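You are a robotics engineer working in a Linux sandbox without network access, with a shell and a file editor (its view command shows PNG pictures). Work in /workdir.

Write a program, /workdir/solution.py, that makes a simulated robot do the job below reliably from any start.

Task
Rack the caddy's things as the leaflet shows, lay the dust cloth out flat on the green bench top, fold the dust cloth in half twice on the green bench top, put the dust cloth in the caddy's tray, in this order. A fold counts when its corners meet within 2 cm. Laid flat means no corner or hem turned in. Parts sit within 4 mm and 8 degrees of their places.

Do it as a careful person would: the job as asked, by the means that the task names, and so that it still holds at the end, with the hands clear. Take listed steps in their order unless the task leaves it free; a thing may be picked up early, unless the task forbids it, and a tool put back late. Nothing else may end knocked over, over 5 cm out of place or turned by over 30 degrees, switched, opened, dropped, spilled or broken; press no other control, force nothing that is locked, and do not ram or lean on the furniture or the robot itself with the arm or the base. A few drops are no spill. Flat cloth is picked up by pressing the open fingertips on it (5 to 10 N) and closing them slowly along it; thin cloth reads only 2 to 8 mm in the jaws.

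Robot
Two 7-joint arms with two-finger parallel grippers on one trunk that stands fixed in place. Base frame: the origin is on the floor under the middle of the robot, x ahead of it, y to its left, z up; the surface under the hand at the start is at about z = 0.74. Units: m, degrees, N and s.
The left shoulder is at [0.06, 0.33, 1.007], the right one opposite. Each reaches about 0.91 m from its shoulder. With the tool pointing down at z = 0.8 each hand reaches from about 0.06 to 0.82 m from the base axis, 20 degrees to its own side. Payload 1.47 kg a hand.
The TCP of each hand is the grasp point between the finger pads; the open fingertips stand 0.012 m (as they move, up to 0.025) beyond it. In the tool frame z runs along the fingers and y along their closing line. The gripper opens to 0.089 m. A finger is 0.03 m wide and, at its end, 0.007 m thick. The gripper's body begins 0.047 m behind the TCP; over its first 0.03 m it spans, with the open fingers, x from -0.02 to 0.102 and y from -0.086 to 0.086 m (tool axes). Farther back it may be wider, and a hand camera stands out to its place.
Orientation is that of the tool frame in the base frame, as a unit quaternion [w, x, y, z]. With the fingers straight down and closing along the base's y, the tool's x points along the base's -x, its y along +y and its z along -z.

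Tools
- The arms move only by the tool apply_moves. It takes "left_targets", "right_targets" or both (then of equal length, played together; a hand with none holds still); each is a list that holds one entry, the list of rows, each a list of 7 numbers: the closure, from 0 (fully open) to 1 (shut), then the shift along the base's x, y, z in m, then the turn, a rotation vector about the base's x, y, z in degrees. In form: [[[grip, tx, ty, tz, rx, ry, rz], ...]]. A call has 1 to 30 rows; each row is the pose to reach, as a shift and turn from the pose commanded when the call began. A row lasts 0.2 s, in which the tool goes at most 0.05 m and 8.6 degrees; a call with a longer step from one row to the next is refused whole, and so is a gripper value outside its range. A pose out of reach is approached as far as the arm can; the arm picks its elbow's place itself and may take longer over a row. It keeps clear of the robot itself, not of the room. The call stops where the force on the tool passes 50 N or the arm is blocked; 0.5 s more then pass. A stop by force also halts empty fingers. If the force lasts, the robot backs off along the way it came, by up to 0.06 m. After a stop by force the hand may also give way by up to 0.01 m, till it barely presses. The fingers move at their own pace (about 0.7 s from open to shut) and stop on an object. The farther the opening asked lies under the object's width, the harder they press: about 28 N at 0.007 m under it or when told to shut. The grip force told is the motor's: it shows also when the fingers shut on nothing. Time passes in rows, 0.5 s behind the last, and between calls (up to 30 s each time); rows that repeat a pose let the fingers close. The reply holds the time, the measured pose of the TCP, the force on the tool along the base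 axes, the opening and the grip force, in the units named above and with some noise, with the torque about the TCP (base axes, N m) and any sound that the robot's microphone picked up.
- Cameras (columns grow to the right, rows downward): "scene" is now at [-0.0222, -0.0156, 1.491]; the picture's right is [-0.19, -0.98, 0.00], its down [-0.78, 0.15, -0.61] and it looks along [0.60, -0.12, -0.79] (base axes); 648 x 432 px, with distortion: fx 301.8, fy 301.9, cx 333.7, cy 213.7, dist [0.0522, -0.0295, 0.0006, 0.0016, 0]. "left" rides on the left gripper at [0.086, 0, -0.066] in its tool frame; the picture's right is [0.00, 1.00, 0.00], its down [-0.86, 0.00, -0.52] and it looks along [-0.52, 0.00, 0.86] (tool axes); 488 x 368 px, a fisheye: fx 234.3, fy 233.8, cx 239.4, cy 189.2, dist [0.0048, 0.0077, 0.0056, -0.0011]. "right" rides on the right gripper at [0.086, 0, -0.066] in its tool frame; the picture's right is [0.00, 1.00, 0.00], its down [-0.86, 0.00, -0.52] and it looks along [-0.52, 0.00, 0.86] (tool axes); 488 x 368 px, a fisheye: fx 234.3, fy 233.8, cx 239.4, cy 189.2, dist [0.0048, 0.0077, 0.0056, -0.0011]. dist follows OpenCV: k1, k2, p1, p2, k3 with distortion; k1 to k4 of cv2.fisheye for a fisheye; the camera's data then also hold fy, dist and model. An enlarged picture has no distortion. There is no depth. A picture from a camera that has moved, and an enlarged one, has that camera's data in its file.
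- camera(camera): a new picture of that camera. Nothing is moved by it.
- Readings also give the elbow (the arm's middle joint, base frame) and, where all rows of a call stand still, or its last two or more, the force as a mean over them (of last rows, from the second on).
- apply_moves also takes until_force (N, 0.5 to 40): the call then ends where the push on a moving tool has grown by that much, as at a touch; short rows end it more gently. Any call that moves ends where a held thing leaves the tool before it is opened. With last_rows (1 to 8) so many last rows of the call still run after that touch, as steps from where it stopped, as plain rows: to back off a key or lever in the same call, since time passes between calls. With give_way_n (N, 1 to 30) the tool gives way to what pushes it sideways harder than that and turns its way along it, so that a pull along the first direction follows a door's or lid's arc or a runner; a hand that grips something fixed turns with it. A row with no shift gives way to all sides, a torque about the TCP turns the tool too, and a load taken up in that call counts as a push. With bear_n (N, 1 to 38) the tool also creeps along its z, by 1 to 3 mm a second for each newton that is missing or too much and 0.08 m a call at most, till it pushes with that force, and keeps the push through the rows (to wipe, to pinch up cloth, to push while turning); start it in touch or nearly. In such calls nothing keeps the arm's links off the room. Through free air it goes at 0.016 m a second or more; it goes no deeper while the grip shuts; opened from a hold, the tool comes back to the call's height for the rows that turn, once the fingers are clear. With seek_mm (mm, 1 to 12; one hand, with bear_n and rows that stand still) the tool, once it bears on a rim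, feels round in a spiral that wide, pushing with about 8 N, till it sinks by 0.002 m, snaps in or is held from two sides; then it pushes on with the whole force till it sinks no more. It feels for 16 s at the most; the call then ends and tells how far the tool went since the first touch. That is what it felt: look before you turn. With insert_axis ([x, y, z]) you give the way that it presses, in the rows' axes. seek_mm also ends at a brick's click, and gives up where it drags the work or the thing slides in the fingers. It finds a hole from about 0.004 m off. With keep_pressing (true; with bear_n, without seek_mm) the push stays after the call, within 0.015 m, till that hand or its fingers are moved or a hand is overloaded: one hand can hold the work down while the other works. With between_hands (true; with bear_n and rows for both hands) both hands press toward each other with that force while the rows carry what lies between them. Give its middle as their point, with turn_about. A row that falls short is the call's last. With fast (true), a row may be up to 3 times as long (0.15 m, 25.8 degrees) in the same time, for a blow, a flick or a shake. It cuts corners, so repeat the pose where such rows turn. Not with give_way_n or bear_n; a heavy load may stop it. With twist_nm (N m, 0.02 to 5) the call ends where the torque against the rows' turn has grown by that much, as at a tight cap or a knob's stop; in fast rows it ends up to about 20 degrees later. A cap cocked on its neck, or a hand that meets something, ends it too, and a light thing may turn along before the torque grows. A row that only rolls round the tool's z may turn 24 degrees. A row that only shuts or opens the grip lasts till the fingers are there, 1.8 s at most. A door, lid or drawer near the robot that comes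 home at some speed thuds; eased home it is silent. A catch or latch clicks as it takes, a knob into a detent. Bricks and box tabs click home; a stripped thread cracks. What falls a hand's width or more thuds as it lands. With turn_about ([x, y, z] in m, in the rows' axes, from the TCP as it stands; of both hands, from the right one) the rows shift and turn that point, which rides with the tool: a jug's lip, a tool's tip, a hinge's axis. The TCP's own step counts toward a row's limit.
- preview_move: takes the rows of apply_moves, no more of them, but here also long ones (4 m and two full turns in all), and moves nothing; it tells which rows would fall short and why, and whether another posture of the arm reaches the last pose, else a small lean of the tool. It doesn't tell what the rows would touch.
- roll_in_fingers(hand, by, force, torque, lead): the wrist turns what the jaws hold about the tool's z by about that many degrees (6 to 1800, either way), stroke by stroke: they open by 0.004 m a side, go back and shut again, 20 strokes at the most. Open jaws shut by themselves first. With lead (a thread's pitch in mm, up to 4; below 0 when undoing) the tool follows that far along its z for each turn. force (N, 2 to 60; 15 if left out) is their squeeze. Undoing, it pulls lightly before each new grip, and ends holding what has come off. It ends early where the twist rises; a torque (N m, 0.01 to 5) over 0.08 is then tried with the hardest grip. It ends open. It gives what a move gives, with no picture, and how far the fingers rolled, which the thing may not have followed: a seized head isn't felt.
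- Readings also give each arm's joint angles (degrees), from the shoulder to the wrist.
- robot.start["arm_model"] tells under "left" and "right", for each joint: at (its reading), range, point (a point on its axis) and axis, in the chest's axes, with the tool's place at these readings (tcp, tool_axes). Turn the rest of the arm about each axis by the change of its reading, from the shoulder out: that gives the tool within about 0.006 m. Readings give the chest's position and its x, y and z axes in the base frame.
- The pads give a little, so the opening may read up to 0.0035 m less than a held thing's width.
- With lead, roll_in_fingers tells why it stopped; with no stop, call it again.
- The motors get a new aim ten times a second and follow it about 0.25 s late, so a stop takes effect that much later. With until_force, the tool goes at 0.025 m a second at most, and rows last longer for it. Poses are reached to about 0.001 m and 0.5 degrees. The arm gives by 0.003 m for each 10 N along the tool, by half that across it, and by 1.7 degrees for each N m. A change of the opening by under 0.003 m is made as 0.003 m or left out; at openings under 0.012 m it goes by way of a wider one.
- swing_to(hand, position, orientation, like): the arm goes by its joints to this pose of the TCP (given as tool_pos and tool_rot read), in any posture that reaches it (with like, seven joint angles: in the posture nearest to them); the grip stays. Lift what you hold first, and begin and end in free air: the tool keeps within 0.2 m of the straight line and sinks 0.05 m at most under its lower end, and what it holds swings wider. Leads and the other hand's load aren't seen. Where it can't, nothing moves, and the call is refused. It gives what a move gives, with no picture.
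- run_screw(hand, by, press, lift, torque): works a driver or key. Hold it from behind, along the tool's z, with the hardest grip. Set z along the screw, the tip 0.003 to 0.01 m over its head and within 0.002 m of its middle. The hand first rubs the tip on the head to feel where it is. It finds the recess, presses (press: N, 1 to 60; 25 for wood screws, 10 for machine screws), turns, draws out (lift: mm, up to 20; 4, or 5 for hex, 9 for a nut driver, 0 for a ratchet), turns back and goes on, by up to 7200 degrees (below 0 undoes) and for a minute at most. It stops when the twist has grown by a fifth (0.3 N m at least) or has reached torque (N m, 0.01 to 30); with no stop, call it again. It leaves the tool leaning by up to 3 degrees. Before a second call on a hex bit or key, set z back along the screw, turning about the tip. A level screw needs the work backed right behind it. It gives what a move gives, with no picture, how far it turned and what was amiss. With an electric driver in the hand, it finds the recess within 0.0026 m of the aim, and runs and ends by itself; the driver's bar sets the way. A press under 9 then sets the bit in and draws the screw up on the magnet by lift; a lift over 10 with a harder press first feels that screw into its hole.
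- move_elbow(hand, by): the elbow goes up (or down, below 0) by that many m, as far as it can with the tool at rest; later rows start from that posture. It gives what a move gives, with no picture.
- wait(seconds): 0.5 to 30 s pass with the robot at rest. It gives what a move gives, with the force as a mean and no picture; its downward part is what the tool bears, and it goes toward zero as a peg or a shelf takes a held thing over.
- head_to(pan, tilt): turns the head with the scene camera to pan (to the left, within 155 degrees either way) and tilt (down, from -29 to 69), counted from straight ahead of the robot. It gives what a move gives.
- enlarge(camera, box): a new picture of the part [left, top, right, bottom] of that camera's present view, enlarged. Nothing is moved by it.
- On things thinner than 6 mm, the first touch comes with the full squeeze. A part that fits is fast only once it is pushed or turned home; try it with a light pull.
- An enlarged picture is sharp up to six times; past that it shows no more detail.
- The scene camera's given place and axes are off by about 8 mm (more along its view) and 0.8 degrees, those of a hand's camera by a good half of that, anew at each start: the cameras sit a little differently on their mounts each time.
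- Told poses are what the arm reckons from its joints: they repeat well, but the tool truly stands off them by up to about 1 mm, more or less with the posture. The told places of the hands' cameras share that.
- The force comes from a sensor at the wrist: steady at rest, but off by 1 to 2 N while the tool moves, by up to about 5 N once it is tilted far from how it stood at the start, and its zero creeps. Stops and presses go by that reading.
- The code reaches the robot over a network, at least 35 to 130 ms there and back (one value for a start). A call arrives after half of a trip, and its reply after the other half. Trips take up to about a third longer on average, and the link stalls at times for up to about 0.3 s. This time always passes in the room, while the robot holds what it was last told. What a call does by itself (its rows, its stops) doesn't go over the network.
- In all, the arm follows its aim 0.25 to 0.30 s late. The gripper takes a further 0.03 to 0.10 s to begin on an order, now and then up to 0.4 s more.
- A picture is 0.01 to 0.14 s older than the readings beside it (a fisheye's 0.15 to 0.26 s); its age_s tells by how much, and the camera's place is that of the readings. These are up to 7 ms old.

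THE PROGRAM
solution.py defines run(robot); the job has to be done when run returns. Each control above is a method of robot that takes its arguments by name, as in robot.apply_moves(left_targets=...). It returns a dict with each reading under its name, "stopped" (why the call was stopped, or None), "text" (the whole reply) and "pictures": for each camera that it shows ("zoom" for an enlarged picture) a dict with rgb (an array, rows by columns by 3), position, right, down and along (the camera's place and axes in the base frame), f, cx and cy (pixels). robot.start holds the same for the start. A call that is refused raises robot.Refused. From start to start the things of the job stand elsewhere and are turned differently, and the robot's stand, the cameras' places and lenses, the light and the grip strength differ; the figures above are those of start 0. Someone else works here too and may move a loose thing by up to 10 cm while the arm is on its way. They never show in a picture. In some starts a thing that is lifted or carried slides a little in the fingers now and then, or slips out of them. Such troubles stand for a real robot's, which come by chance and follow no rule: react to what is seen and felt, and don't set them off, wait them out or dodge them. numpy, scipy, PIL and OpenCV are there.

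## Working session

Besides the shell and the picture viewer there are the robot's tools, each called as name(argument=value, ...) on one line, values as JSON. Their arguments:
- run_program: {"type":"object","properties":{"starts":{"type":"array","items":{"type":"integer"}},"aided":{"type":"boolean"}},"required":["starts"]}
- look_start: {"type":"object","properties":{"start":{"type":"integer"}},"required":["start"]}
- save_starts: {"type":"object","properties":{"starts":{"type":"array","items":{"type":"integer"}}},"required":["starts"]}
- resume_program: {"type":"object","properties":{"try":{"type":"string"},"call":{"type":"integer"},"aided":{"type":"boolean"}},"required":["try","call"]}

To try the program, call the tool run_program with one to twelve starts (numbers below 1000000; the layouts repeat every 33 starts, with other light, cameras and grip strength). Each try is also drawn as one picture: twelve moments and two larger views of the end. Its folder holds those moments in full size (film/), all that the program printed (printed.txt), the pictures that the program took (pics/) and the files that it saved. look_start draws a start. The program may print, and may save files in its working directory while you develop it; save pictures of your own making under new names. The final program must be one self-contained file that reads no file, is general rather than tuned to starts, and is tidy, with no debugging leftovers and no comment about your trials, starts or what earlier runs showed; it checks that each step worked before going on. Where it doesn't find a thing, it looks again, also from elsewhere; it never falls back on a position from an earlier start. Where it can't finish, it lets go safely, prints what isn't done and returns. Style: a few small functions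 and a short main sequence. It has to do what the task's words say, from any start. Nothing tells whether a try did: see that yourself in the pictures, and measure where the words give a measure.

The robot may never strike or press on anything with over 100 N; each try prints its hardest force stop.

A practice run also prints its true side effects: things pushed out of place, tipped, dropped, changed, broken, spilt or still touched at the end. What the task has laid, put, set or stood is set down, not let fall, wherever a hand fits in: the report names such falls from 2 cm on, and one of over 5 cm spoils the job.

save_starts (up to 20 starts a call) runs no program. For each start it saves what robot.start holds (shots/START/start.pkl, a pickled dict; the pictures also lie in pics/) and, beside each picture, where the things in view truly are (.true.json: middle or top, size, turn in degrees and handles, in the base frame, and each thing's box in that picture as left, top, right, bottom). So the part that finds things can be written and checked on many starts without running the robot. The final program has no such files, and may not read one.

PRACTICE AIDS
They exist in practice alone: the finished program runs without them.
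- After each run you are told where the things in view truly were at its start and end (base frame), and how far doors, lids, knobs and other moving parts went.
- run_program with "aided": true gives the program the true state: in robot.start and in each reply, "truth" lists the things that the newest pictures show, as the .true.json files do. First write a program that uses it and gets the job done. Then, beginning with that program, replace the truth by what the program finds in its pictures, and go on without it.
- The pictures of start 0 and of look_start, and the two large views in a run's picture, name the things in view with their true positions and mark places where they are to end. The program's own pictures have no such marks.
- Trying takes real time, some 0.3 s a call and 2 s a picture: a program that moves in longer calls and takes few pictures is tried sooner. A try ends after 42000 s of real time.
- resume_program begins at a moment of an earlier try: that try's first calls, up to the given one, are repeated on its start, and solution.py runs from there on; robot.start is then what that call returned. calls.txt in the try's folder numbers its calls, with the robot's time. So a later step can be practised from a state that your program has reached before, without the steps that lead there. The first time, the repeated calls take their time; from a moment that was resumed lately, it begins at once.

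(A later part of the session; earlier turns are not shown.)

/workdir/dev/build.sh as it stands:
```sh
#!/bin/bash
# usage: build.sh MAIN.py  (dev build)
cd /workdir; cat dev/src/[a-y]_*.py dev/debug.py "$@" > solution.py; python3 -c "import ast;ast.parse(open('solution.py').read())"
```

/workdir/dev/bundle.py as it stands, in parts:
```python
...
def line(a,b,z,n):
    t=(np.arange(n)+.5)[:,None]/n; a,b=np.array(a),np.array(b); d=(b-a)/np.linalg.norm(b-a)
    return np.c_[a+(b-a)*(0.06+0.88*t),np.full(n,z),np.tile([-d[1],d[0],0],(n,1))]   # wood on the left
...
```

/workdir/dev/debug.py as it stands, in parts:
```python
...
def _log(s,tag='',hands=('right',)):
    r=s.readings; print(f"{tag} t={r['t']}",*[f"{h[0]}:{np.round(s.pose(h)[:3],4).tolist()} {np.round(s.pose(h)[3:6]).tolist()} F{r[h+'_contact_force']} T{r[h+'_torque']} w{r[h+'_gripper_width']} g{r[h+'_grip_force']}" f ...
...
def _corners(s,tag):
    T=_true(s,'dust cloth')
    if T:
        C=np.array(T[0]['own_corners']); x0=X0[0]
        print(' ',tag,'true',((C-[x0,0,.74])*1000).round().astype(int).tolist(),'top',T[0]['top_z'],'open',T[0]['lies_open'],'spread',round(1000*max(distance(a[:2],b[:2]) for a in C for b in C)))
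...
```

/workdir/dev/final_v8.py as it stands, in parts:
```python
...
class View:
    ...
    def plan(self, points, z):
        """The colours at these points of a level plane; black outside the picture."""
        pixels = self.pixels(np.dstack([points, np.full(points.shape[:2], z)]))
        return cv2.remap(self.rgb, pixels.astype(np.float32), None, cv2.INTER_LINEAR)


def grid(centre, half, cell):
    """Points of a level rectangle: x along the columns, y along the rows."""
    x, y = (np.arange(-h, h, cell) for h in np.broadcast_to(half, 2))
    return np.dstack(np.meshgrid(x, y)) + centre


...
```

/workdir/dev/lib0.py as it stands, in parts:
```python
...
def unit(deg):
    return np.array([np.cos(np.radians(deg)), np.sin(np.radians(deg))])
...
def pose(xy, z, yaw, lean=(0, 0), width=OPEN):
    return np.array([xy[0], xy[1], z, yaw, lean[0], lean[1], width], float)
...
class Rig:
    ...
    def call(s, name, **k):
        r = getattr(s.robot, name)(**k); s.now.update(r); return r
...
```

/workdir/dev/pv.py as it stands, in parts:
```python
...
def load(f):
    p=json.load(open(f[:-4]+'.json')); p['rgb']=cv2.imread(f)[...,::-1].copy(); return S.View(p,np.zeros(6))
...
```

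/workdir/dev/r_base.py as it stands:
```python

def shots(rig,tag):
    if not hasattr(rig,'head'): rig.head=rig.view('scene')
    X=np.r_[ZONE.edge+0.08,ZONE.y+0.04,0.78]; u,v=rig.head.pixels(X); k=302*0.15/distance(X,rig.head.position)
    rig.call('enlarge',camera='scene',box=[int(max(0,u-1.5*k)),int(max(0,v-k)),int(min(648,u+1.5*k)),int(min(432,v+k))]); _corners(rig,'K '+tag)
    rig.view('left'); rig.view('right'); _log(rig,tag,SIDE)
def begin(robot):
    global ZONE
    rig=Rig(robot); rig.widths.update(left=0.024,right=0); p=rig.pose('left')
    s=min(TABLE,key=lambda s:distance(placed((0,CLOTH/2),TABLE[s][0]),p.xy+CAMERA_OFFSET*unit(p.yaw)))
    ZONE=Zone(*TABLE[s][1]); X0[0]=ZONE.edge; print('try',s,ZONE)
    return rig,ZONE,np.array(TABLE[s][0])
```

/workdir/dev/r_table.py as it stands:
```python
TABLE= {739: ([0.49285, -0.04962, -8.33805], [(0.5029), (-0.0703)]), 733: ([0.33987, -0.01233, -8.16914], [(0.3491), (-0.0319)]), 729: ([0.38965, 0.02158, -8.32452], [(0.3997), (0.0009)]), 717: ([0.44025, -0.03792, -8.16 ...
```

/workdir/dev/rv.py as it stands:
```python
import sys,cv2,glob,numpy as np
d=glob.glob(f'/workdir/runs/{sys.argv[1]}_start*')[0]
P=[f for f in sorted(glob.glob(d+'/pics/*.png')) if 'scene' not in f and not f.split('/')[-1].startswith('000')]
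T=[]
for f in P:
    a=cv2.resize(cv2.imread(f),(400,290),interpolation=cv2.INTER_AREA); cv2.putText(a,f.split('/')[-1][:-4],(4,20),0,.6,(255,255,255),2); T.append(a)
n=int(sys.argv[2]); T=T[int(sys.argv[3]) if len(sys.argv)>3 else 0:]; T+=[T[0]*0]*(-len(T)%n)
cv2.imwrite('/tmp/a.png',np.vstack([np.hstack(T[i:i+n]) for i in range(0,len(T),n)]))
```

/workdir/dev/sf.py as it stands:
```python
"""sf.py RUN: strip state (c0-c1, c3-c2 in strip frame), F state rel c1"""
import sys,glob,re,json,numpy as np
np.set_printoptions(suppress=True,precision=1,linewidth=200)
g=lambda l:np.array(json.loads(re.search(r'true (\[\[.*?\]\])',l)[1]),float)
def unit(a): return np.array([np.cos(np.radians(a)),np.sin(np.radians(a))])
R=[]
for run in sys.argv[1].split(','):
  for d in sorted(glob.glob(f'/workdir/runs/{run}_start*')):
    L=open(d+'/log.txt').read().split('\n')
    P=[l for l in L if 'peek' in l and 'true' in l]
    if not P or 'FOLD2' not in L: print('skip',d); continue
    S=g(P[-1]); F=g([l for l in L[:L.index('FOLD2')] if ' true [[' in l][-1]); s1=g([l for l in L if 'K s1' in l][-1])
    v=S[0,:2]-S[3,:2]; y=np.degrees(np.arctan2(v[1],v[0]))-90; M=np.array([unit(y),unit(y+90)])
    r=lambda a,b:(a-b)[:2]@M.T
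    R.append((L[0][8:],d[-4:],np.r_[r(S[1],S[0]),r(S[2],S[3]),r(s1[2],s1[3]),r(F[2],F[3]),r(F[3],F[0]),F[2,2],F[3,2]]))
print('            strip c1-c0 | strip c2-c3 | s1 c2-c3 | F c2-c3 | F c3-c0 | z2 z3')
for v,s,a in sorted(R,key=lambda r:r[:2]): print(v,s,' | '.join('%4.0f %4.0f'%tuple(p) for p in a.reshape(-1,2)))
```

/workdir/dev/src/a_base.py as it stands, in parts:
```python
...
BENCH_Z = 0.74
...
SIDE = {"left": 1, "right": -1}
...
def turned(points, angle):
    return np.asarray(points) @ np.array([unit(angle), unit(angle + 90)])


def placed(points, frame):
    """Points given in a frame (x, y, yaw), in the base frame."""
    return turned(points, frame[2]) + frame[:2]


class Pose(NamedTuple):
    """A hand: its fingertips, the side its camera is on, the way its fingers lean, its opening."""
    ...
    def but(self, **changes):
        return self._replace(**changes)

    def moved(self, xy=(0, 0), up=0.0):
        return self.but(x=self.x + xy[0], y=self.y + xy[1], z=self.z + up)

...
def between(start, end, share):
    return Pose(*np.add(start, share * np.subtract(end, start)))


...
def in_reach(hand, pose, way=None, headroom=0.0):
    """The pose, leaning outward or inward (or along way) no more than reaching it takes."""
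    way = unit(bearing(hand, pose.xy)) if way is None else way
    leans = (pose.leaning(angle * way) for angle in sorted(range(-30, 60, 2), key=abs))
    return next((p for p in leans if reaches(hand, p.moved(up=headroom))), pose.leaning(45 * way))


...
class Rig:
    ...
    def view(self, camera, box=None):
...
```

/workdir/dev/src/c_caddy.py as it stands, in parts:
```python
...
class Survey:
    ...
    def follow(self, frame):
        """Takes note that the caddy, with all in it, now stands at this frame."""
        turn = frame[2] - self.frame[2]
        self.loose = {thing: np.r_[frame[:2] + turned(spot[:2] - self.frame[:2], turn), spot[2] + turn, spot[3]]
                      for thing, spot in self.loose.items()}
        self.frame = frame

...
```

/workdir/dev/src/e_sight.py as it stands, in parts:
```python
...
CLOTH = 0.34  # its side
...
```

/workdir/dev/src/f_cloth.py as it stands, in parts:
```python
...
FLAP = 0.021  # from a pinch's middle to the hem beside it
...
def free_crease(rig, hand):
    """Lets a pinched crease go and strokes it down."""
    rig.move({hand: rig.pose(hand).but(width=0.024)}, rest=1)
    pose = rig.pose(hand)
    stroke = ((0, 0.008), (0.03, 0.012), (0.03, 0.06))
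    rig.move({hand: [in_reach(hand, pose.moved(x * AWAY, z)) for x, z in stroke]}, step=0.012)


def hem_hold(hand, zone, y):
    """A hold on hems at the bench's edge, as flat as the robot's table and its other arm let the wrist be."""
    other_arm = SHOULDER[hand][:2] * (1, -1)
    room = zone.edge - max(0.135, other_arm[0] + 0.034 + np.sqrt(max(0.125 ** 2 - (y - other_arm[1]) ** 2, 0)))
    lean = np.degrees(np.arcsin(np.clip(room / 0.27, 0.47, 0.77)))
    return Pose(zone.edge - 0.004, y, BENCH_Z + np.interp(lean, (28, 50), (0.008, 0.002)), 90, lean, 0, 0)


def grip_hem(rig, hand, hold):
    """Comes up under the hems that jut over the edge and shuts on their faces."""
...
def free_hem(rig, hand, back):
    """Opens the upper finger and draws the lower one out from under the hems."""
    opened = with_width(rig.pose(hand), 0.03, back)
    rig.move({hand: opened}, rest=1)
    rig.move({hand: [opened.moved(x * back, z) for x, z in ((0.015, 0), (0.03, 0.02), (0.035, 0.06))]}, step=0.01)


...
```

View /tmp/a.png

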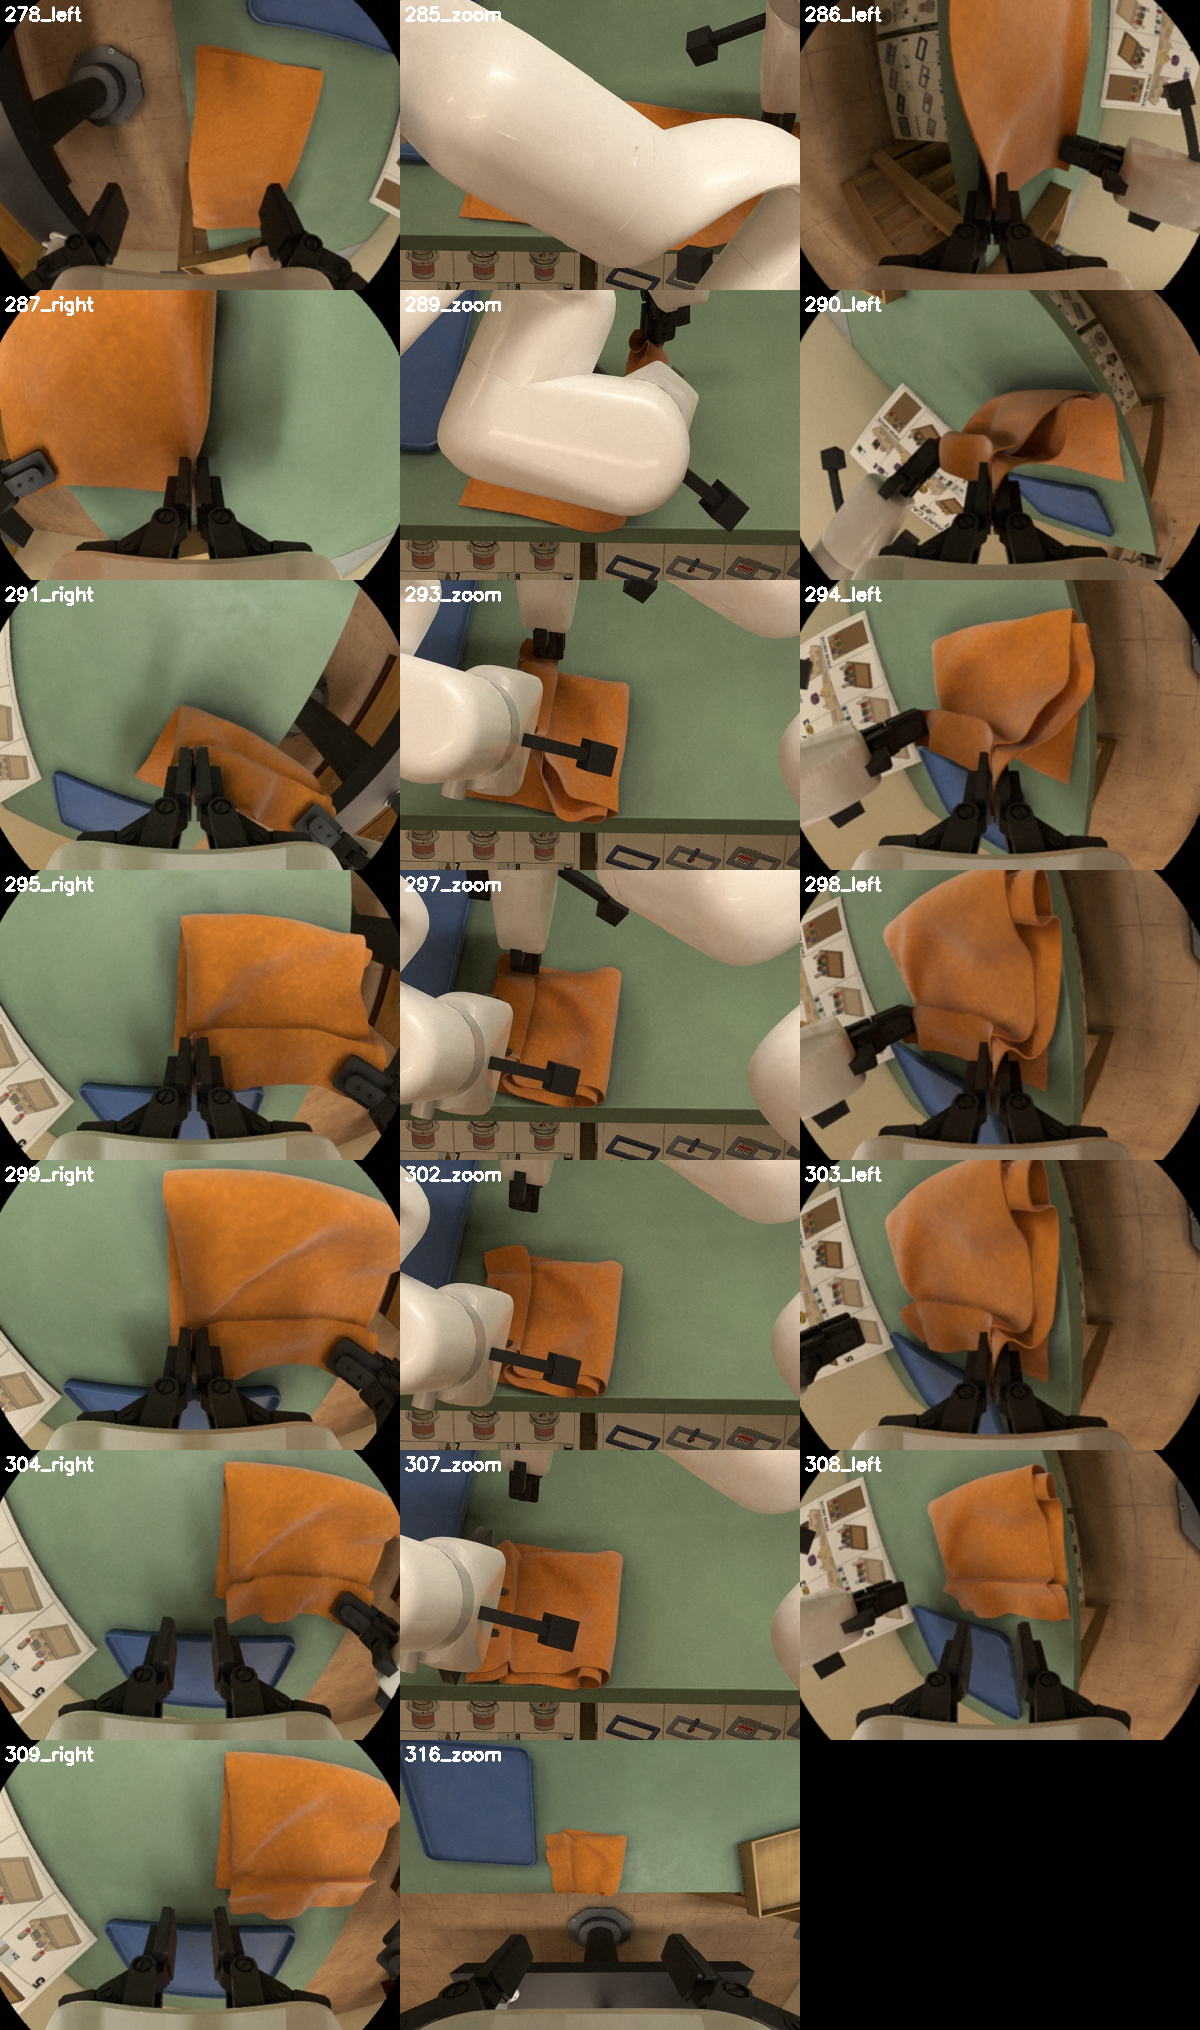

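```bash
cd /workdir/dev; grep -n "rise\b.*=\|fall\b.*=\|VARIANT *=\|slack *=" m_03*.py m_04*.py m_05*.py m_06*.py f_cloth_0*.py | cut -c1-230; ls -la --time-style=full-iso ../runs/066_start739/pics | awk '{print $7,$9}' | sed -n '4,6p;$p'; ls -la --time-style=full-iso ../runs/066_start739 | awk '{print $7,$9}'; nproc
```

```text
m_034.py:4:ARCH=K%2; VARIANT='BH'[ARCH]
m_034.py:22:        slack = np.sin(np.pi * turn)
m_036.py:4:DRAW_AT=(0,0.055)[K%2]; VARIANT='PQ'[K%2]
m_037.py:4:VARIANT='NSL'[K%3]
m_037.py:36:    dy=0.02*(VARIANT=='L')
m_045.py:18:VARIANT='CD'[K%2]
m_045.py:21:    if hand=='left' and VARIANT=='C': return _fc(rig,hand)
m_048.py:4:VARIANT=['a','b','c','d'][K%4]
m_048.py:26:        slack = 0.012 * np.sin(np.pi * turn) + (zn - zf) ** 2 / 248e3
m_049.py:4:VARIANT='fghi'[K%4]
m_049.py:27:        slack = 0.012 * np.sin(np.pi * turn) + (zn - zf) ** 2 / 248e3
m_050.py:2:VARIANT='f'
m_051.py:4:VARIANT='jk'[K%2]
m_052.py:4:VARIANT='lmno'[K%4]
m_056.py:2:VARIANT='lay'
m_057.py:4:SKEW=[6,11,16][K%3]; VARIANT='s%02d'%SKEW
m_062.py:2:VARIANT='f'
m_062.py:16:OFF={700:-.006,701:-.006,702:-.006,703:.003,704:.003,705:.003,706:.006,707:.006,708:.006}.get(START,0); VARIANT='o%+d'%(OFF*1000)
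f_cloth_019.py:209:    if VARIANT == 1:
f_cloth_019.py:220:        if VARIANT == 1:
f_cloth_019.py:240:    if VARIANT == 1:
f_cloth_020.py:209:    if VARIANT == 1:
f_cloth_020.py:214:    still = unit(way + 90) if VARIANT == 1 else -unit(way)
f_cloth_020.py:246:    if VARIANT == 1:
f_cloth_038.py:309:        slack = np.sin(np.pi * turn)  # the held hems stand across the strip while the hands turn
f_cloth_038.py:313:    rise = ((0.02, 0.025, 0.08), (0.1, 0.065, 0.3), (0.25, 0.11, 0.45), (0.5, 0.13, 0.5))
f_cloth_038.py:314:    fall = ((0.6, 0.125, 0.7), (0.75, 0.103, 0.9), (0.9, 0.06, 1), (0.97, 0.03, 1), (1, 0.016, 1))
f_cloth_045.py:310:        slack = np.sin(np.pi * turn)  # the held hems stand across the strip while the hands turn
f_cloth_045.py:314:    rise = ((0.02, 0.016, 0.08), (0.1, 0.055, 0.3), (0.25, 0.1, 0.45), (0.5, 0.117, 0.5))
f_cloth_045.py:315:    fall = ((0.6, 0.111, 0.7), (0.75, 0.087, 0.9), (0.9, 0.042, 1), (0.97, 0.013, 1), (1, 0, 1))
f_cloth_054.py:318:        slack = 0.012 * np.sin(np.pi * turn)  # the held hems stand across the strip while the hands turn
f_cloth_054.py:321:    rise = ((0.02, 0.1, 0.025, 0.025), (0.1, 0.35, 0.065, 0.065), (0.25, 0.6, 0.11, 0.095), (0.5, 0.85, 0.13, 0.115))
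f_cloth_054.py:322:    fall = ((0.6, 0.95, 0.126, 0.111), (0.75, 1, 0.108, 0.093), (0.9, 1, 0.072, 0.06), (0.97, 1, 0.048, 0.038),
f_cloth_058.py:322:        slack = 0.012 * np.sin(np.pi * turn)  # the held hems stand across the strip while the hands turn
f_cloth_058.py:325:    rise = ((0.02, 0.1, 0.025, 0.025), (0.1, 0.35, 0.065, 0.065), (0.25, 0.6, 0.11, 0.095), (0.5, 0.85, 0.13, 0.115))
f_cloth_058.py:326:    fall = ((0.6, 0.95, 0.126, 0.111), (0.75, 1, 0.108, 0.093), (0.9, 1, 0.072, 0.06), (0.97, 1, 0.048, 0.038),
00:00:00.000000000 278_left.json
00:00:00.000000000 278_left.png
00:00:00.000000000 284_scene.json
00:00:00.000000000 316_zoom.png
 
19:08:15.926990434 .
18:27:20.250886858 ..
00:00:00.000000000 calls.txt
19:08:15.898990433 film
00:00:00.000000000 film.png
19:07:50.394989357 log.txt
19:07:50.324624343 pics
18:27:20.761586466 printed.txt
18:27:20.257153055 solution.py
2
```

```bash
cd /workdir/dev; cat m_048.py m_049.py | cut -c1-220; cat m_052.py | cut -c1-220; for r in 048 049 052; do echo RUN $r; ./py sf.py $r | cut -c1-200; done
```

```text
STARTS=[561+k for k in (1,3,5,8,10,12,15,18,21,24,27,30)]
K=STARTS.index(START) if START in STARTS else int(os.environ.get('K',0))
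VARIANT=['a','b','c','d'][K%4]
SH=(0.02,0.1,0.25,0.5,0.6,0.75,0.9,0.97,1,1); TU=(0.08,0.3,0.45,0.5,0.7,0.9,1,1,1,1)
N0=(25,65,110,130,125,103,60,30,16,16); N1=(25,65,110,130,126,108,72,48,34,16)
F1=(22,52,80,95,88,68,38,24,16,16); F2=(20,47,70,82,74,54,28,19,16,16)
ZN,ZF={'a':(N0,F1),'b':(N0,F2),'c':(N1,F1),'d':(N1,F2)}[VARIANT]
def look(rig,tag):
    rig.call('enlarge',camera='scene',box=[100,100,548,400]); _corners(rig,'K '+tag)
def fold_again(rig, zone, strip):
    way = strip[2]
    see_strip(rig, zone)
    grip_hem(rig, "left", hem_hold("left", zone, placed((0, FLAP - CLOTH / 2), strip)[1]))
    near, far = rig.pose("left"), rig.pose("right").but(lean_x=0, lean_y=0)

    def mirrored(pose, spring):
        return (*placed(turned(pose.xy - strip[:2], -way) * (1, -1) + spring, strip), BENCH_Z)

    near_goal = Pose(*mirrored(near, (0.004, 0.001)), 270 + 2 * way, *min(near.lean_x, 38) * unit(2 * way), 0)
    far_goal = Pose(*mirrored(far, (-0.001, -0.005)), far.yaw - 180, width=0)

    def pair(share, turn, zn, zf):
        left, right = (between(a, b, share).but(z=BENCH_Z + z / 1000, yaw=between(a, b, turn).yaw)
                       for a, b, z in ((near, near_goal, zn), (far, far_goal, zf)))
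        slack = 0.012 * np.sin(np.pi * turn) + (zn - zf) ** 2 / 248e3
        return {"left": left, "right": in_reach("right", right.moved(-slack * unit(way)))}

    keys = [pair(*key) for key in zip(SH, TU, ZN, ZF)]
    for a, b, tag in ((0, 4, 's0.5'), (4, 7, 's0.9'), (7, 10, 's1')):
        follow(rig, keys[a:b], step=0.02, roll=True); look(rig, tag)
    rig.view('left'); _log(rig, 'AT', SIDE)
    check_cloth_held(rig, SIDE)
    free_crease(rig, "right"); look(rig, 'crease'); rig.view('left')
    free_hem(rig, "left", -unit(way))
_gh=grip_hem
def grip_hem(rig,hand,hold):
    _gh(rig,hand,hold)
    if hand=='right': look(rig,'grip2')
_cc=check_cloth_held
def check_cloth_held(rig,hands):
    who=sys._getframe(1).f_code.co_name
    if who=='lay_packet': rig.view('right'); _tray(rig,'K laid')
    _cc(rig,hands)

STARTS=[594+k+33*j for j in (0,1) for k in (5,10,12,21,24,30)]
K=STARTS.index(START) if START in STARTS else int(os.environ.get('K',0))
VARIANT='fghi'[K%4]
SH=(0.02,0.1,0.25,0.5,0.6,0.75,0.9,0.97,1,1)
T0=(0.08,0.3,0.45,0.5,0.7,0.9,1,1,1,1); T1=(0.1,0.35,0.6,0.85,0.95,1,1,1,1,1); T2=(0.1,0.45,0.85,1,1,1,1,1,1,1)
N1=(25,65,110,130,126,108,72,48,34,16); N2=(25,62,102,125,122,105,70,46,32,16)
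F3=(25,65,95,115,111,93,60,38,26,16); F4=(25,58,90,110,107,90,58,36,24,16)
TU,ZN,ZF={'f':(T1,N1,F3),'g':(T2,N2,F4),'h':(T0,N1,N1),'i':(T1,N1,N1)}[VARIANT]
def look(rig,tag):
    rig.call('enlarge',camera='scene',box=[100,100,548,400]); _corners(rig,'K '+tag)
def fold_again(rig, zone, strip):
    way = strip[2]
    see_strip(rig, zone)
    grip_hem(rig, "left", hem_hold("left", zone, placed((0, FLAP - CLOTH / 2), strip)[1]))
    near, far = rig.pose("left"), rig.pose("right").but(lean_x=0, lean_y=0)

    def mirrored(pose, spring):
        return (*placed(turned(pose.xy - strip[:2], -way) * (1, -1) + spring, strip), BENCH_Z)

    near_goal = Pose(*mirrored(near, (0.004, 0.001)), 270 + 2 * way, *min(near.lean_x, 38) * unit(2 * way), 0)
    far_goal = Pose(*mirrored(far, (-0.001, -0.005)), far.yaw - 180, width=0)

    def pair(share, turn, zn, zf):
        left, right = (between(a, b, share).but(z=BENCH_Z + z / 1000, yaw=between(a, b, turn).yaw)
                       for a, b, z in ((near, near_goal, zn), (far, far_goal, zf)))
        slack = 0.012 * np.sin(np.pi * turn) + (zn - zf) ** 2 / 248e3
        return {"left": left, "right": in_reach("right", right.moved(-slack * unit(way)))}

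    keys = [pair(*key) for key in zip(SH, TU, ZN, ZF)]
    for a, b, tag in ((0, 4, 's0.5'), (4, 7, 's0.9'), (7, 10, 's1')):
        follow(rig, keys[a:b], step=0.02, roll=True); look(rig, tag)
    rig.view('left'); _log(rig, 'AT', SIDE)
    check_cloth_held(rig, SIDE)
    free_crease(rig, "right"); look(rig, 'crease'); rig.view('left')
    free_hem(rig, "left", -unit(way))
_gh=grip_hem
def grip_hem(rig,hand,hold):
    _gh(rig,hand,hold)
    if hand=='right': look(rig,'grip2')
_cc=check_cloth_held
def check_cloth_held(rig,hands):
    who=sys._getframe(1).f_code.co_name
    if who=='lay_packet': rig.view('right'); _tray(rig,'K laid')
    _cc(rig,hands)

def do_job(rig):
    rig.park("left")
    rig.call("head_to", pan=0, tilt=50)
    survey = survey_caddy(rig, calibrate(rig, find_caddy(rig)))
    edge = bench_edge(rig.view("scene"), 0)
    zone, survey = clear_zone(rig, survey, edge)
    fold_twice(rig, zone, spread_cloth(rig, zone))
    grip_hem(rig, "right", draw_to_edge(rig, zone))
    rig.move({"right": rig.pose("right").moved((0.01, 0), 0.04)}, step=0.02); look(rig, 'lifted')
    yield

STARTS=[1089+k for k in (0,2,4,7,10,12,14,16,19,22,27,32)]
K=STARTS.index(START) if START in STARTS else int(os.environ.get('K',0))
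VARIANT='lmno'[K%4]
INSET=[0.03,0.022][K%2]; PRESS_AT=[0.045,0.027][K//2%2]
_dr=draw
def draw(rig,ends,shifts):
    if len(ends)==1: ends={'right':ends['right'].moved((0,INSET+0.015-PRESS_AT))}
    _dr(rig,ends,shifts)
def look(rig,tag):
    rig.call('enlarge',camera='scene',box=[100,100,548,400]); _corners(rig,'K '+tag)
_gh=grip_hem
def grip_hem(rig,hand,hold):
    _gh(rig,hand,hold)
    if hand=='right': look(rig,'grip2')
_cc=check_cloth_held
def check_cloth_held(rig,hands):
    who=sys._getframe(1).f_code.co_name
    if who=='fold_again': rig.view('left'); _corners(rig,'K s1')
    if who=='lay_packet': rig.view('right'); _tray(rig,'K laid')
    _cc(rig,hands)
RUN 048
            strip c1-c0 | strip c2-c3 | s1 c2-c3 | F c2-c3 | F c3-c0 | z2 z3
a t562   -1  -10 |    0   -1 |   -2   -4 |   -5   -7 |    2  -12 |    9    8
a t571   -1   -8 |    1   -4 |   -4   -3 |   -4   -6 |   -5   -8 |    5    6
a t582   -1   -7 |   -1   -4 |   -4   -3 |   -7   -4 |   -2  -11 |    3    7
b t564   -1   -7 |    2   -2 |   -1   -6 |   -2   -6 |    9  -15 |    5    9
b t573   -0  -10 |   -4   -3 |   -0   -5 |   -7    7 |   17  -24 |    5   10
b t585    0  -10 |    1   -1 |   -3   -6 |   -1   -4 |    5  -10 |    9   14
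c t566   -1  -11 |   -1   -4 |   -4   -2 |   -3   -4 |   -8   -9 |    6    7
c t576   -1   -7 |   -2   -0 |   -3  -10 |   -4   -9 |   12    1 |    9    9
c t588   -2  -11 |   -1   -5 |   -5   -1 |   -7    3 |   -2  -13 |    4    6
d t569   -3   -8 |   -4   -0 |   -1   -7 |    5   -5 |   -8  -37 |    8   12
d t579   -1   -7 |   -6    1 |   -5  -12 |   -9   -8 |    6   -4 |   15   15
d t591   -0   -9 |   -2   -4 |   -4   -2 |   -7   -3 |   -4  -10 |    4    7
RUN 049
            strip c1-c0 | strip c2-c3 | s1 c2-c3 | F c2-c3 | F c3-c0 | z2 z3
f t599   -2  -10 |   -0   -5 |   -4   -0 |   -9   -5 |    3   -4 |    8    9
f t618   -1  -10 |   -1   -6 |   -5   -1 |   -8    1 |    3   -1 |    3    6
f t639   -2   -7 |   -2   -2 |   -7   -5 |  -10   -8 |    8    5 |    9    7
g t604   -1   -9 |    2   -3 |   -2   -2 |   -3   -2 |   -3   15 |    1    2
g t624   -2  -10 |   -3   -4 |   -4   -0 |   -5   -4 |    4    1 |    2    5
g t648   -1   -8 |   -1   -3 |   -4   -3 |   -5   -5 |   14   14 |    1    2
h t606   -1   -7 |   -1   -3 |   -5   -4 |   -9   -3 |    0   -2 |    5    6
h t632   -2  -10 |   -6   -4 |   -7   -2 |  -13   -7 |    6    3 |   10    7
h t651   -2  -11 |   -1   -6 |   -4    2 |   -4   -3 |   -7    1 |    2    6
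i t615    1  -10 |   -1   -5 |   -4   -1 |   -8   -7 |    5    9 |    6    3
i t637   -2  -11 |    0   -2 |   -3   -2 |   -6   -7 |    3    4 |    3    4
i t657   -1   -8 |   -2   -3 |   -4   -3 |   -7   -7 |   -1   -4 |    4    5
RUN 052
skip /workdir/runs/052_start1121
            strip c1-c0 | strip c2-c3 | s1 c2-c3 | F c2-c3 | F c3-c0 | z2 z3
l 1089   -1  -10 |   -3   -4 |   -5   -3 |   -8    1 |   -1  -13 |    4    6
l 1099   -1  -10 |    1   -6 |   -5   -2 |   -8   -1 |   -1  -11 |    3    6
l 1108   -1   -8 |   -6   -3 |   -8   -1 |  -11   -6 |    4   -2 |    8    8
m 1091   -0   -8 |   -2   -2 |   -5   -4 |  -10   -4 |   -0   -8 |    2    9
m 1101   -3   -9 |   -5   -5 |   -7   -2 |  -12   -4 |    2  -10 |   10    9
m 1111   -2  -10 |    0   -4 |   -3   -2 |   -5   -3 |    4   -8 |    4    8
n 1093   -1   -6 |   -4    1 |   -7   -8 |  -12  -10 |    5   -4 |    6   10
n 1103    0  -10 |   -3   -4 |   -5   -4 |  -12   -1 |    5   -8 |   11   15
n 1116    1   -5 |   -5    3 |   -7   -8 |  -11  -10 |    5   -2 |    5    7
o 1096   -2  -10 |    2   -5 |   -4   -2 |   -7  -10 |   -1  -14 |    7    8
o 1105   -1  -10 |   -2   -2 |   -6   -5 |  -10   -7 |    3  -13 |    9    9
```

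```bash
cd /workdir/dev; cat > r_2.py <<'EOF'

RUN=int(os.getcwd().split('/')[-1][:3]) if '/runs/' in os.getcwd() else 67
SH=(0.02,0.1,0.25,0.5,0.6,0.75,0.9,0.97,1,1)
T0=(0.08,0.3,0.45,0.5,0.7,0.9,1,1,1,1); T1=(0.1,0.35,0.6,0.85,0.95,1,1,1,1,1); T3=(0.08,0.3,0.5,0.65,0.75,0.87,0.96,1,1,1)
N1=(25,65,110,130,126,108,72,48,34,16); F3=(25,65,95,115,111,93,60,38,26,16)
BASE=dict(TU=T1,ZN=N1,ZF=F3,out=0,fx=-0.005,fy=-0.013,ny=-0.005,slack=0.012,SH=SH)
V={67:dict(TU=T3),68:dict(fx=-0.014),69:dict(out=0.005),70:dict(ZF=N1)}
P={**BASE,**V.get(RUN,{})}; VARIANT=str(V.get(RUN))
def run(robot):
    rig,zone,strip=begin(robot)
    way = strip[2]
    grip_hem(rig, "left", hem_hold("left", zone, placed((0, FLAP - CLOTH / 2), strip)[1]-P['out']))
    near, far = rig.pose("left"), rig.pose("right").but(lean_x=0, lean_y=0)
    def mirrored(pose, spring):
        return (*placed(turned(pose.xy - strip[:2], -way) * (1, -1) + spring, strip), BENCH_Z)
    near_goal = Pose(*mirrored(near, (0, P['ny'])), 270 + 2 * way, *min(near.lean_x, 38) * unit(2 * way), 0)
    far_goal = Pose(*mirrored(far, (P['fx'], P['fy'])), far.yaw - 180, width=0)
    def pair(share, turn, *heights):
        left, right = (between(a, b, share).but(z=BENCH_Z + z/1000, yaw=between(a, b, turn).yaw)
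                       for a, b, z in zip((near, far), (near_goal, far_goal), heights))
        slack = P['slack'] * np.sin(np.pi * turn)
        return {"left": left, "right": in_reach("right", right.moved(-slack * unit(way)))}
    K=list(zip(P['SH'],P['TU'],P['ZN'],P['ZF']))
    for keys in (K[:4], K[4:]):
        follow(rig, [pair(*key) for key in keys], step=0.02, roll=True); rig.view('left'); _log(rig,'at',SIDE)
    rig.view('right')
    free_crease(rig, "right")
    free_hem(rig, "left", -unit(way)); rig.view('right')
    rig.call('enlarge',camera='scene',box=[100,100,548,400]); _corners(rig,'K end')
EOF
./build.sh dev/r_table.py dev/r_base.py dev/r_2.py
```

```text
(no output)
```

resume_program(try="065_start739", call=240, aided=true)

```text
start 739: the program ran to its end; ended at 464 s after 15 calls; force stops 0; side effects: none; picture: runs/067_start739/film.png
truly, at the start (base frame, m): blue tester pot middle [0.576, -0.315, 0.774], turned -71.0 degrees; green tester pot middle [0.714, -0.267, 0.774], turned -71.0 degrees; red tester pot middle [0.762, -0.405, 0.774], turned -71.0 degrees; roller sleeve middle [0.693, -0.429, 0.796], turned -161.0 degrees; roller sleeve middle [0.624, -0.453, 0.796], turned -161.0 degrees; yellow edging tape middle [0.707, -0.347, 0.758], turned -161.0 degrees; purple edging tape middle [0.631, -0.373, 0.758], turned -161.0 degrees; sanding sponge middle [0.645, -0.291, 0.783], turned 109.0 degrees; dust cloth middle [0.717, 0.252, 0.757], its own corners [[0.839, 0.35, 0.745], [0.629, 0.364, 0.745], [0.583, 0.165, 0.755], [0.81, 0.142, 0.745]], 43% lying open; green bench top top [0.821, -0.02, 0.74], turned -90.0 degrees; caddy's tray top [0.669, -0.36, 0.746], turned -161.0 degrees; cloth tray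 middle [0.717, 0.25, 0.748], turned -95.0 degrees
truly, at the end (base frame, m): blue tester pot middle [0.688, -0.55, 0.774], turned 16.0 degrees; green tester pot middle [0.621, -0.575, 0.774], turned 6.0 degrees; red tester pot middle [0.552, -0.602, 0.774], turned -26.0 degrees; roller sleeve middle [0.725, -0.597, 0.816], turned -160.0 degrees; roller sleeve middle [0.556, -0.66, 0.816], turned -158.0 degrees; yellow edging tape middle [0.674, -0.616, 0.778], turned 173.0 degrees; purple edging tape middle [0.673, -0.616, 0.802], turned -165.0 degrees; sanding sponge middle [0.613, -0.638, 0.783], turned 21.0 degrees; dust cloth middle [0.581, 0.037, 0.746], its own corners [[0.516, 0.122, 0.741], [0.514, 0.112, 0.742], [0.497, 0.109, 0.742], [0.505, 0.109, 0.746]], 26% lying open; green bench top top [0.821, -0.02, 0.74], turned -90.0 degrees; cloth tray middle [0.717, 0.25, 0.748], turned -95.0 degrees; leaflet middle [1.0, -0.018, 0.873], turned -83.0 degrees
```

```bash
cd /workdir; cut -c1-250 runs/067*/log.txt
```

```text
VARIANT {'TU': (0.08, 0.3, 0.5, 0.65, 0.75, 0.87, 0.96, 1, 1, 1)}
try 739 Zone(edge=0.5029, y=-0.0703)
hem t=449.4 l:[0.502, -0.1976, 0.7466] [90.0, 51.0, -0.0] F[-0.3, 0.2, 1.7] T[-0.04, -0.37, 0.01] w0.0029 g27.7 
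at t=453.2 l:[0.5219, -0.0554, 0.8672] [-164.0, 44.0, -6.0] F[1.4, 0.0, -1.6] T[-0.05, -0.38, 0.04] w0.0029 g27.7 r:[0.6297, -0.0762, 0.8549] [-34.0, -0.0, -0.0] F[-3.0, 0.0, 0.0] T[0.04, 0.02, 0.02] w0.0029 g5.4 
at t=456.5 l:[0.5438, 0.0839, 0.7572] [-107.0, 36.0, -11.0] F[0.9, -0.4, 0.1] T[-0.03, -0.38, 0.1] w0.0029 g27.7 r:[0.6581, 0.059, 0.7574] [-97.0, 2.0, 1.0] F[-2.8, -0.4, 2.0] T[0.03, -0.02, 0.0] w0.0029 g5.0 
  K end true [[13, 122, 1], [11, 112, 2], [-6, 109, 2], [2, 109, 6]] top 0.764 open 0.26 spread 23
```

```bash
cd /workdir/dev; ./py rv.py 067 3 1
```

```text
(no output)
```

View /tmp/a.png

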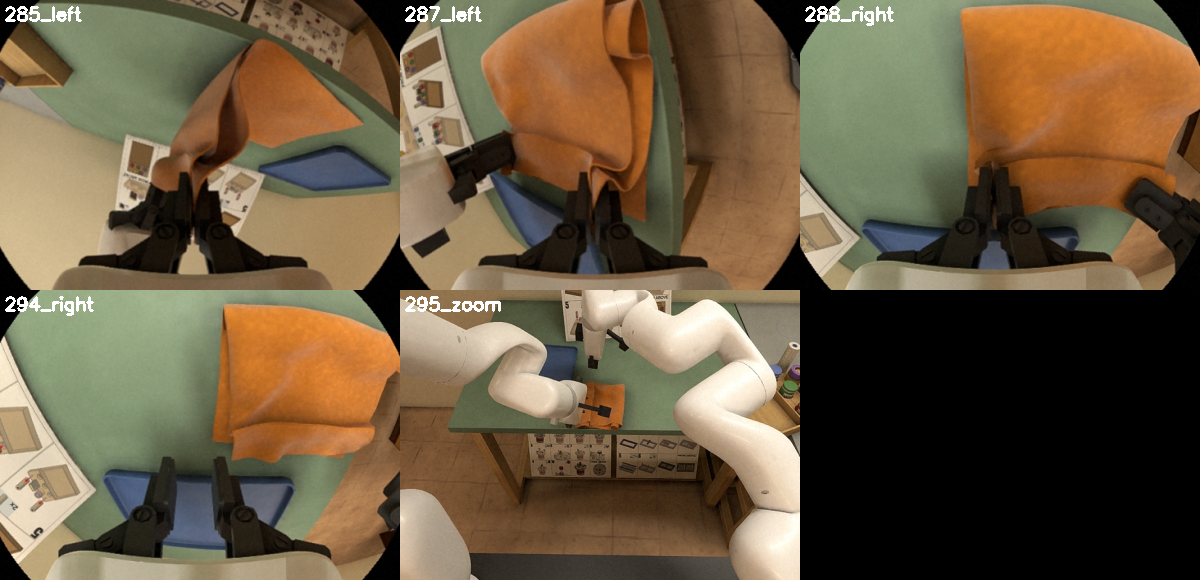

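```bash
cd /workdir/dev; sed -i 's/68:dict(fx=-0.014)/68:dict(fx=-0.011,slack=0.026)/' r_2.py; ./build.sh dev/r_table.py dev/r_base.py dev/r_2.py
```

```text
(no output)
```

resume_program(try="065_start739", call=240, aided=true)

```text
start 739: the program ran to its end; ended at 467 s after 15 calls; force stops 0; side effects: none; picture: runs/068_start739/film.png
truly, at the start (base frame, m): blue tester pot middle [0.576, -0.315, 0.774], turned -71.0 degrees; green tester pot middle [0.714, -0.267, 0.774], turned -71.0 degrees; red tester pot middle [0.762, -0.405, 0.774], turned -71.0 degrees; roller sleeve middle [0.693, -0.429, 0.796], turned -161.0 degrees; roller sleeve middle [0.624, -0.453, 0.796], turned -161.0 degrees; yellow edging tape middle [0.707, -0.347, 0.758], turned -161.0 degrees; purple edging tape middle [0.631, -0.373, 0.758], turned -161.0 degrees; sanding sponge middle [0.645, -0.291, 0.783], turned 109.0 degrees; dust cloth middle [0.717, 0.252, 0.757], its own corners [[0.839, 0.35, 0.745], [0.629, 0.364, 0.745], [0.583, 0.165, 0.755], [0.81, 0.142, 0.745]], 43% lying open; green bench top top [0.821, -0.02, 0.74], turned -90.0 degrees; caddy's tray top [0.669, -0.36, 0.746], turned -161.0 degrees; cloth tray middle [0.717, 0.25, 0.748], turned -95.0 degrees
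truly, at the end (base frame, m): blue tester pot middle [0.688, -0.55, 0.774], turned 16.0 degrees; green tester pot middle [0.621, -0.575, 0.774], turned 6.0 degrees; red tester pot middle [0.552, -0.602, 0.774], turned -26.0 degrees; roller sleeve middle [0.725, -0.597, 0.816], turned -160.0 degrees; roller sleeve middle [0.556, -0.66, 0.816], turned -158.0 degrees; yellow edging tape middle [0.674, -0.616, 0.778], turned 173.0 degrees; purple edging tape middle [0.673, -0.616, 0.802], turned -165.0 degrees; sanding sponge middle [0.613, -0.638, 0.783], turned 21.0 degrees; dust cloth middle [0.578, 0.028, 0.746], its own corners [[0.518, 0.124, 0.741], [0.514, 0.114, 0.742], [0.509, 0.113, 0.743], [0.52, 0.115, 0.746]], 26% lying open; green bench top top [0.821, -0.02, 0.74], turned -90.0 degrees; cloth tray middle [0.717, 0.25, 0.748], turned -95.0 degrees; leaflet middle [1.0, -0.018, 0.873], turned -83.0 degrees
```

```bash
cd /workdir; cut -c1-250 runs/068*/log.txt; cd dev; ./py rv.py 068 3 1
```

```text
VARIANT {'fx': -0.011, 'slack': 0.026}
try 739 Zone(edge=0.5029, y=-0.0703)
hem t=449.4 l:[0.5026, -0.1973, 0.7465] [90.0, 51.0, -0.0] F[-0.5, 0.5, 1.9] T[0.0, -0.41, 0.05] w0.0029 g27.7 
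at t=455.1 l:[0.5211, -0.057, 0.8678] [-131.0, 44.0, -6.0] F[-0.7, 0.2, -1.7] T[-0.05, -0.33, 0.03] w0.0029 g27.7 r:[0.6258, -0.0758, 0.855] [-70.0, -0.0, -0.0] F[-0.8, -0.4, -0.1] T[0.07, -0.01, -0.01] w0.0029 g5.0 
at t=459.2 l:[0.544, 0.0846, 0.7558] [-107.0, 37.0, -11.0] F[-0.6, -0.3, -0.1] T[-0.08, -0.28, 0.04] w0.0029 g27.7 r:[0.6525, 0.0599, 0.7558] [-97.0, 0.0, -0.0] F[-0.3, -0.5, 0.0] T[0.06, -0.05, 0.0] w0.0029 g4.7 
  K end true [[15, 124, 1], [11, 114, 2], [6, 113, 3], [17, 115, 6]] top 0.765 open 0.26 spread 14
```

View /tmp/a.png

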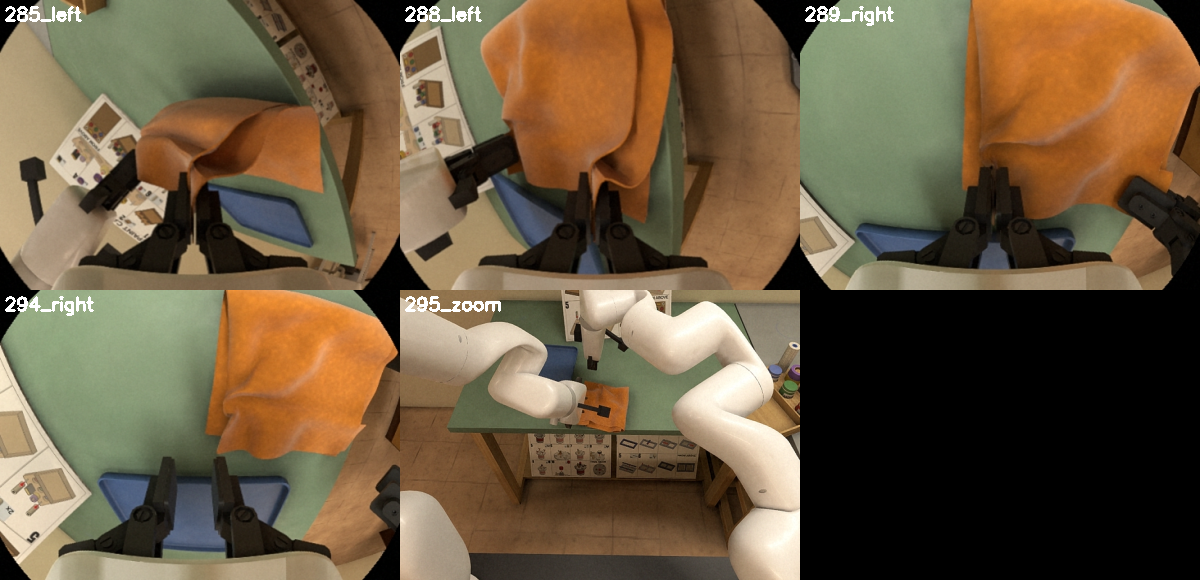

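```bash
cd /workdir/dev; cat > rp.py <<'EOF'
import sys,glob,cv2,numpy as np
import final_v8 as S
from pv import load
strip=np.array([0.49285, -0.04962, -8.33805])
T=[]
for r in sys.argv[1].split(','):
    f=sorted(glob.glob(f'/workdir/runs/{r}_start739/pics/*_right.png'))[-1]
    v=load(f)
    pts=S.placed(S.grid((0.085,0.09),(0.12,0.125),0.0005),strip)
    im=np.ascontiguousarray(v.plan(pts,0.746).transpose(1,0,2)[::-1,::-1,::-1].clip(0,255).astype(np.uint8))
    for k in range(0,500,40):
        cv2.line(im,(k+30,0),(k+30,6),(255,255,255),1); cv2.line(im,(0,k+10),(6,k+10),(255,255,255),1)
    T.append(im)
cv2.imwrite('/tmp/a.png',np.hstack(T))
EOF
./py rp.py 066,067,068
```

```text
(no output)
```

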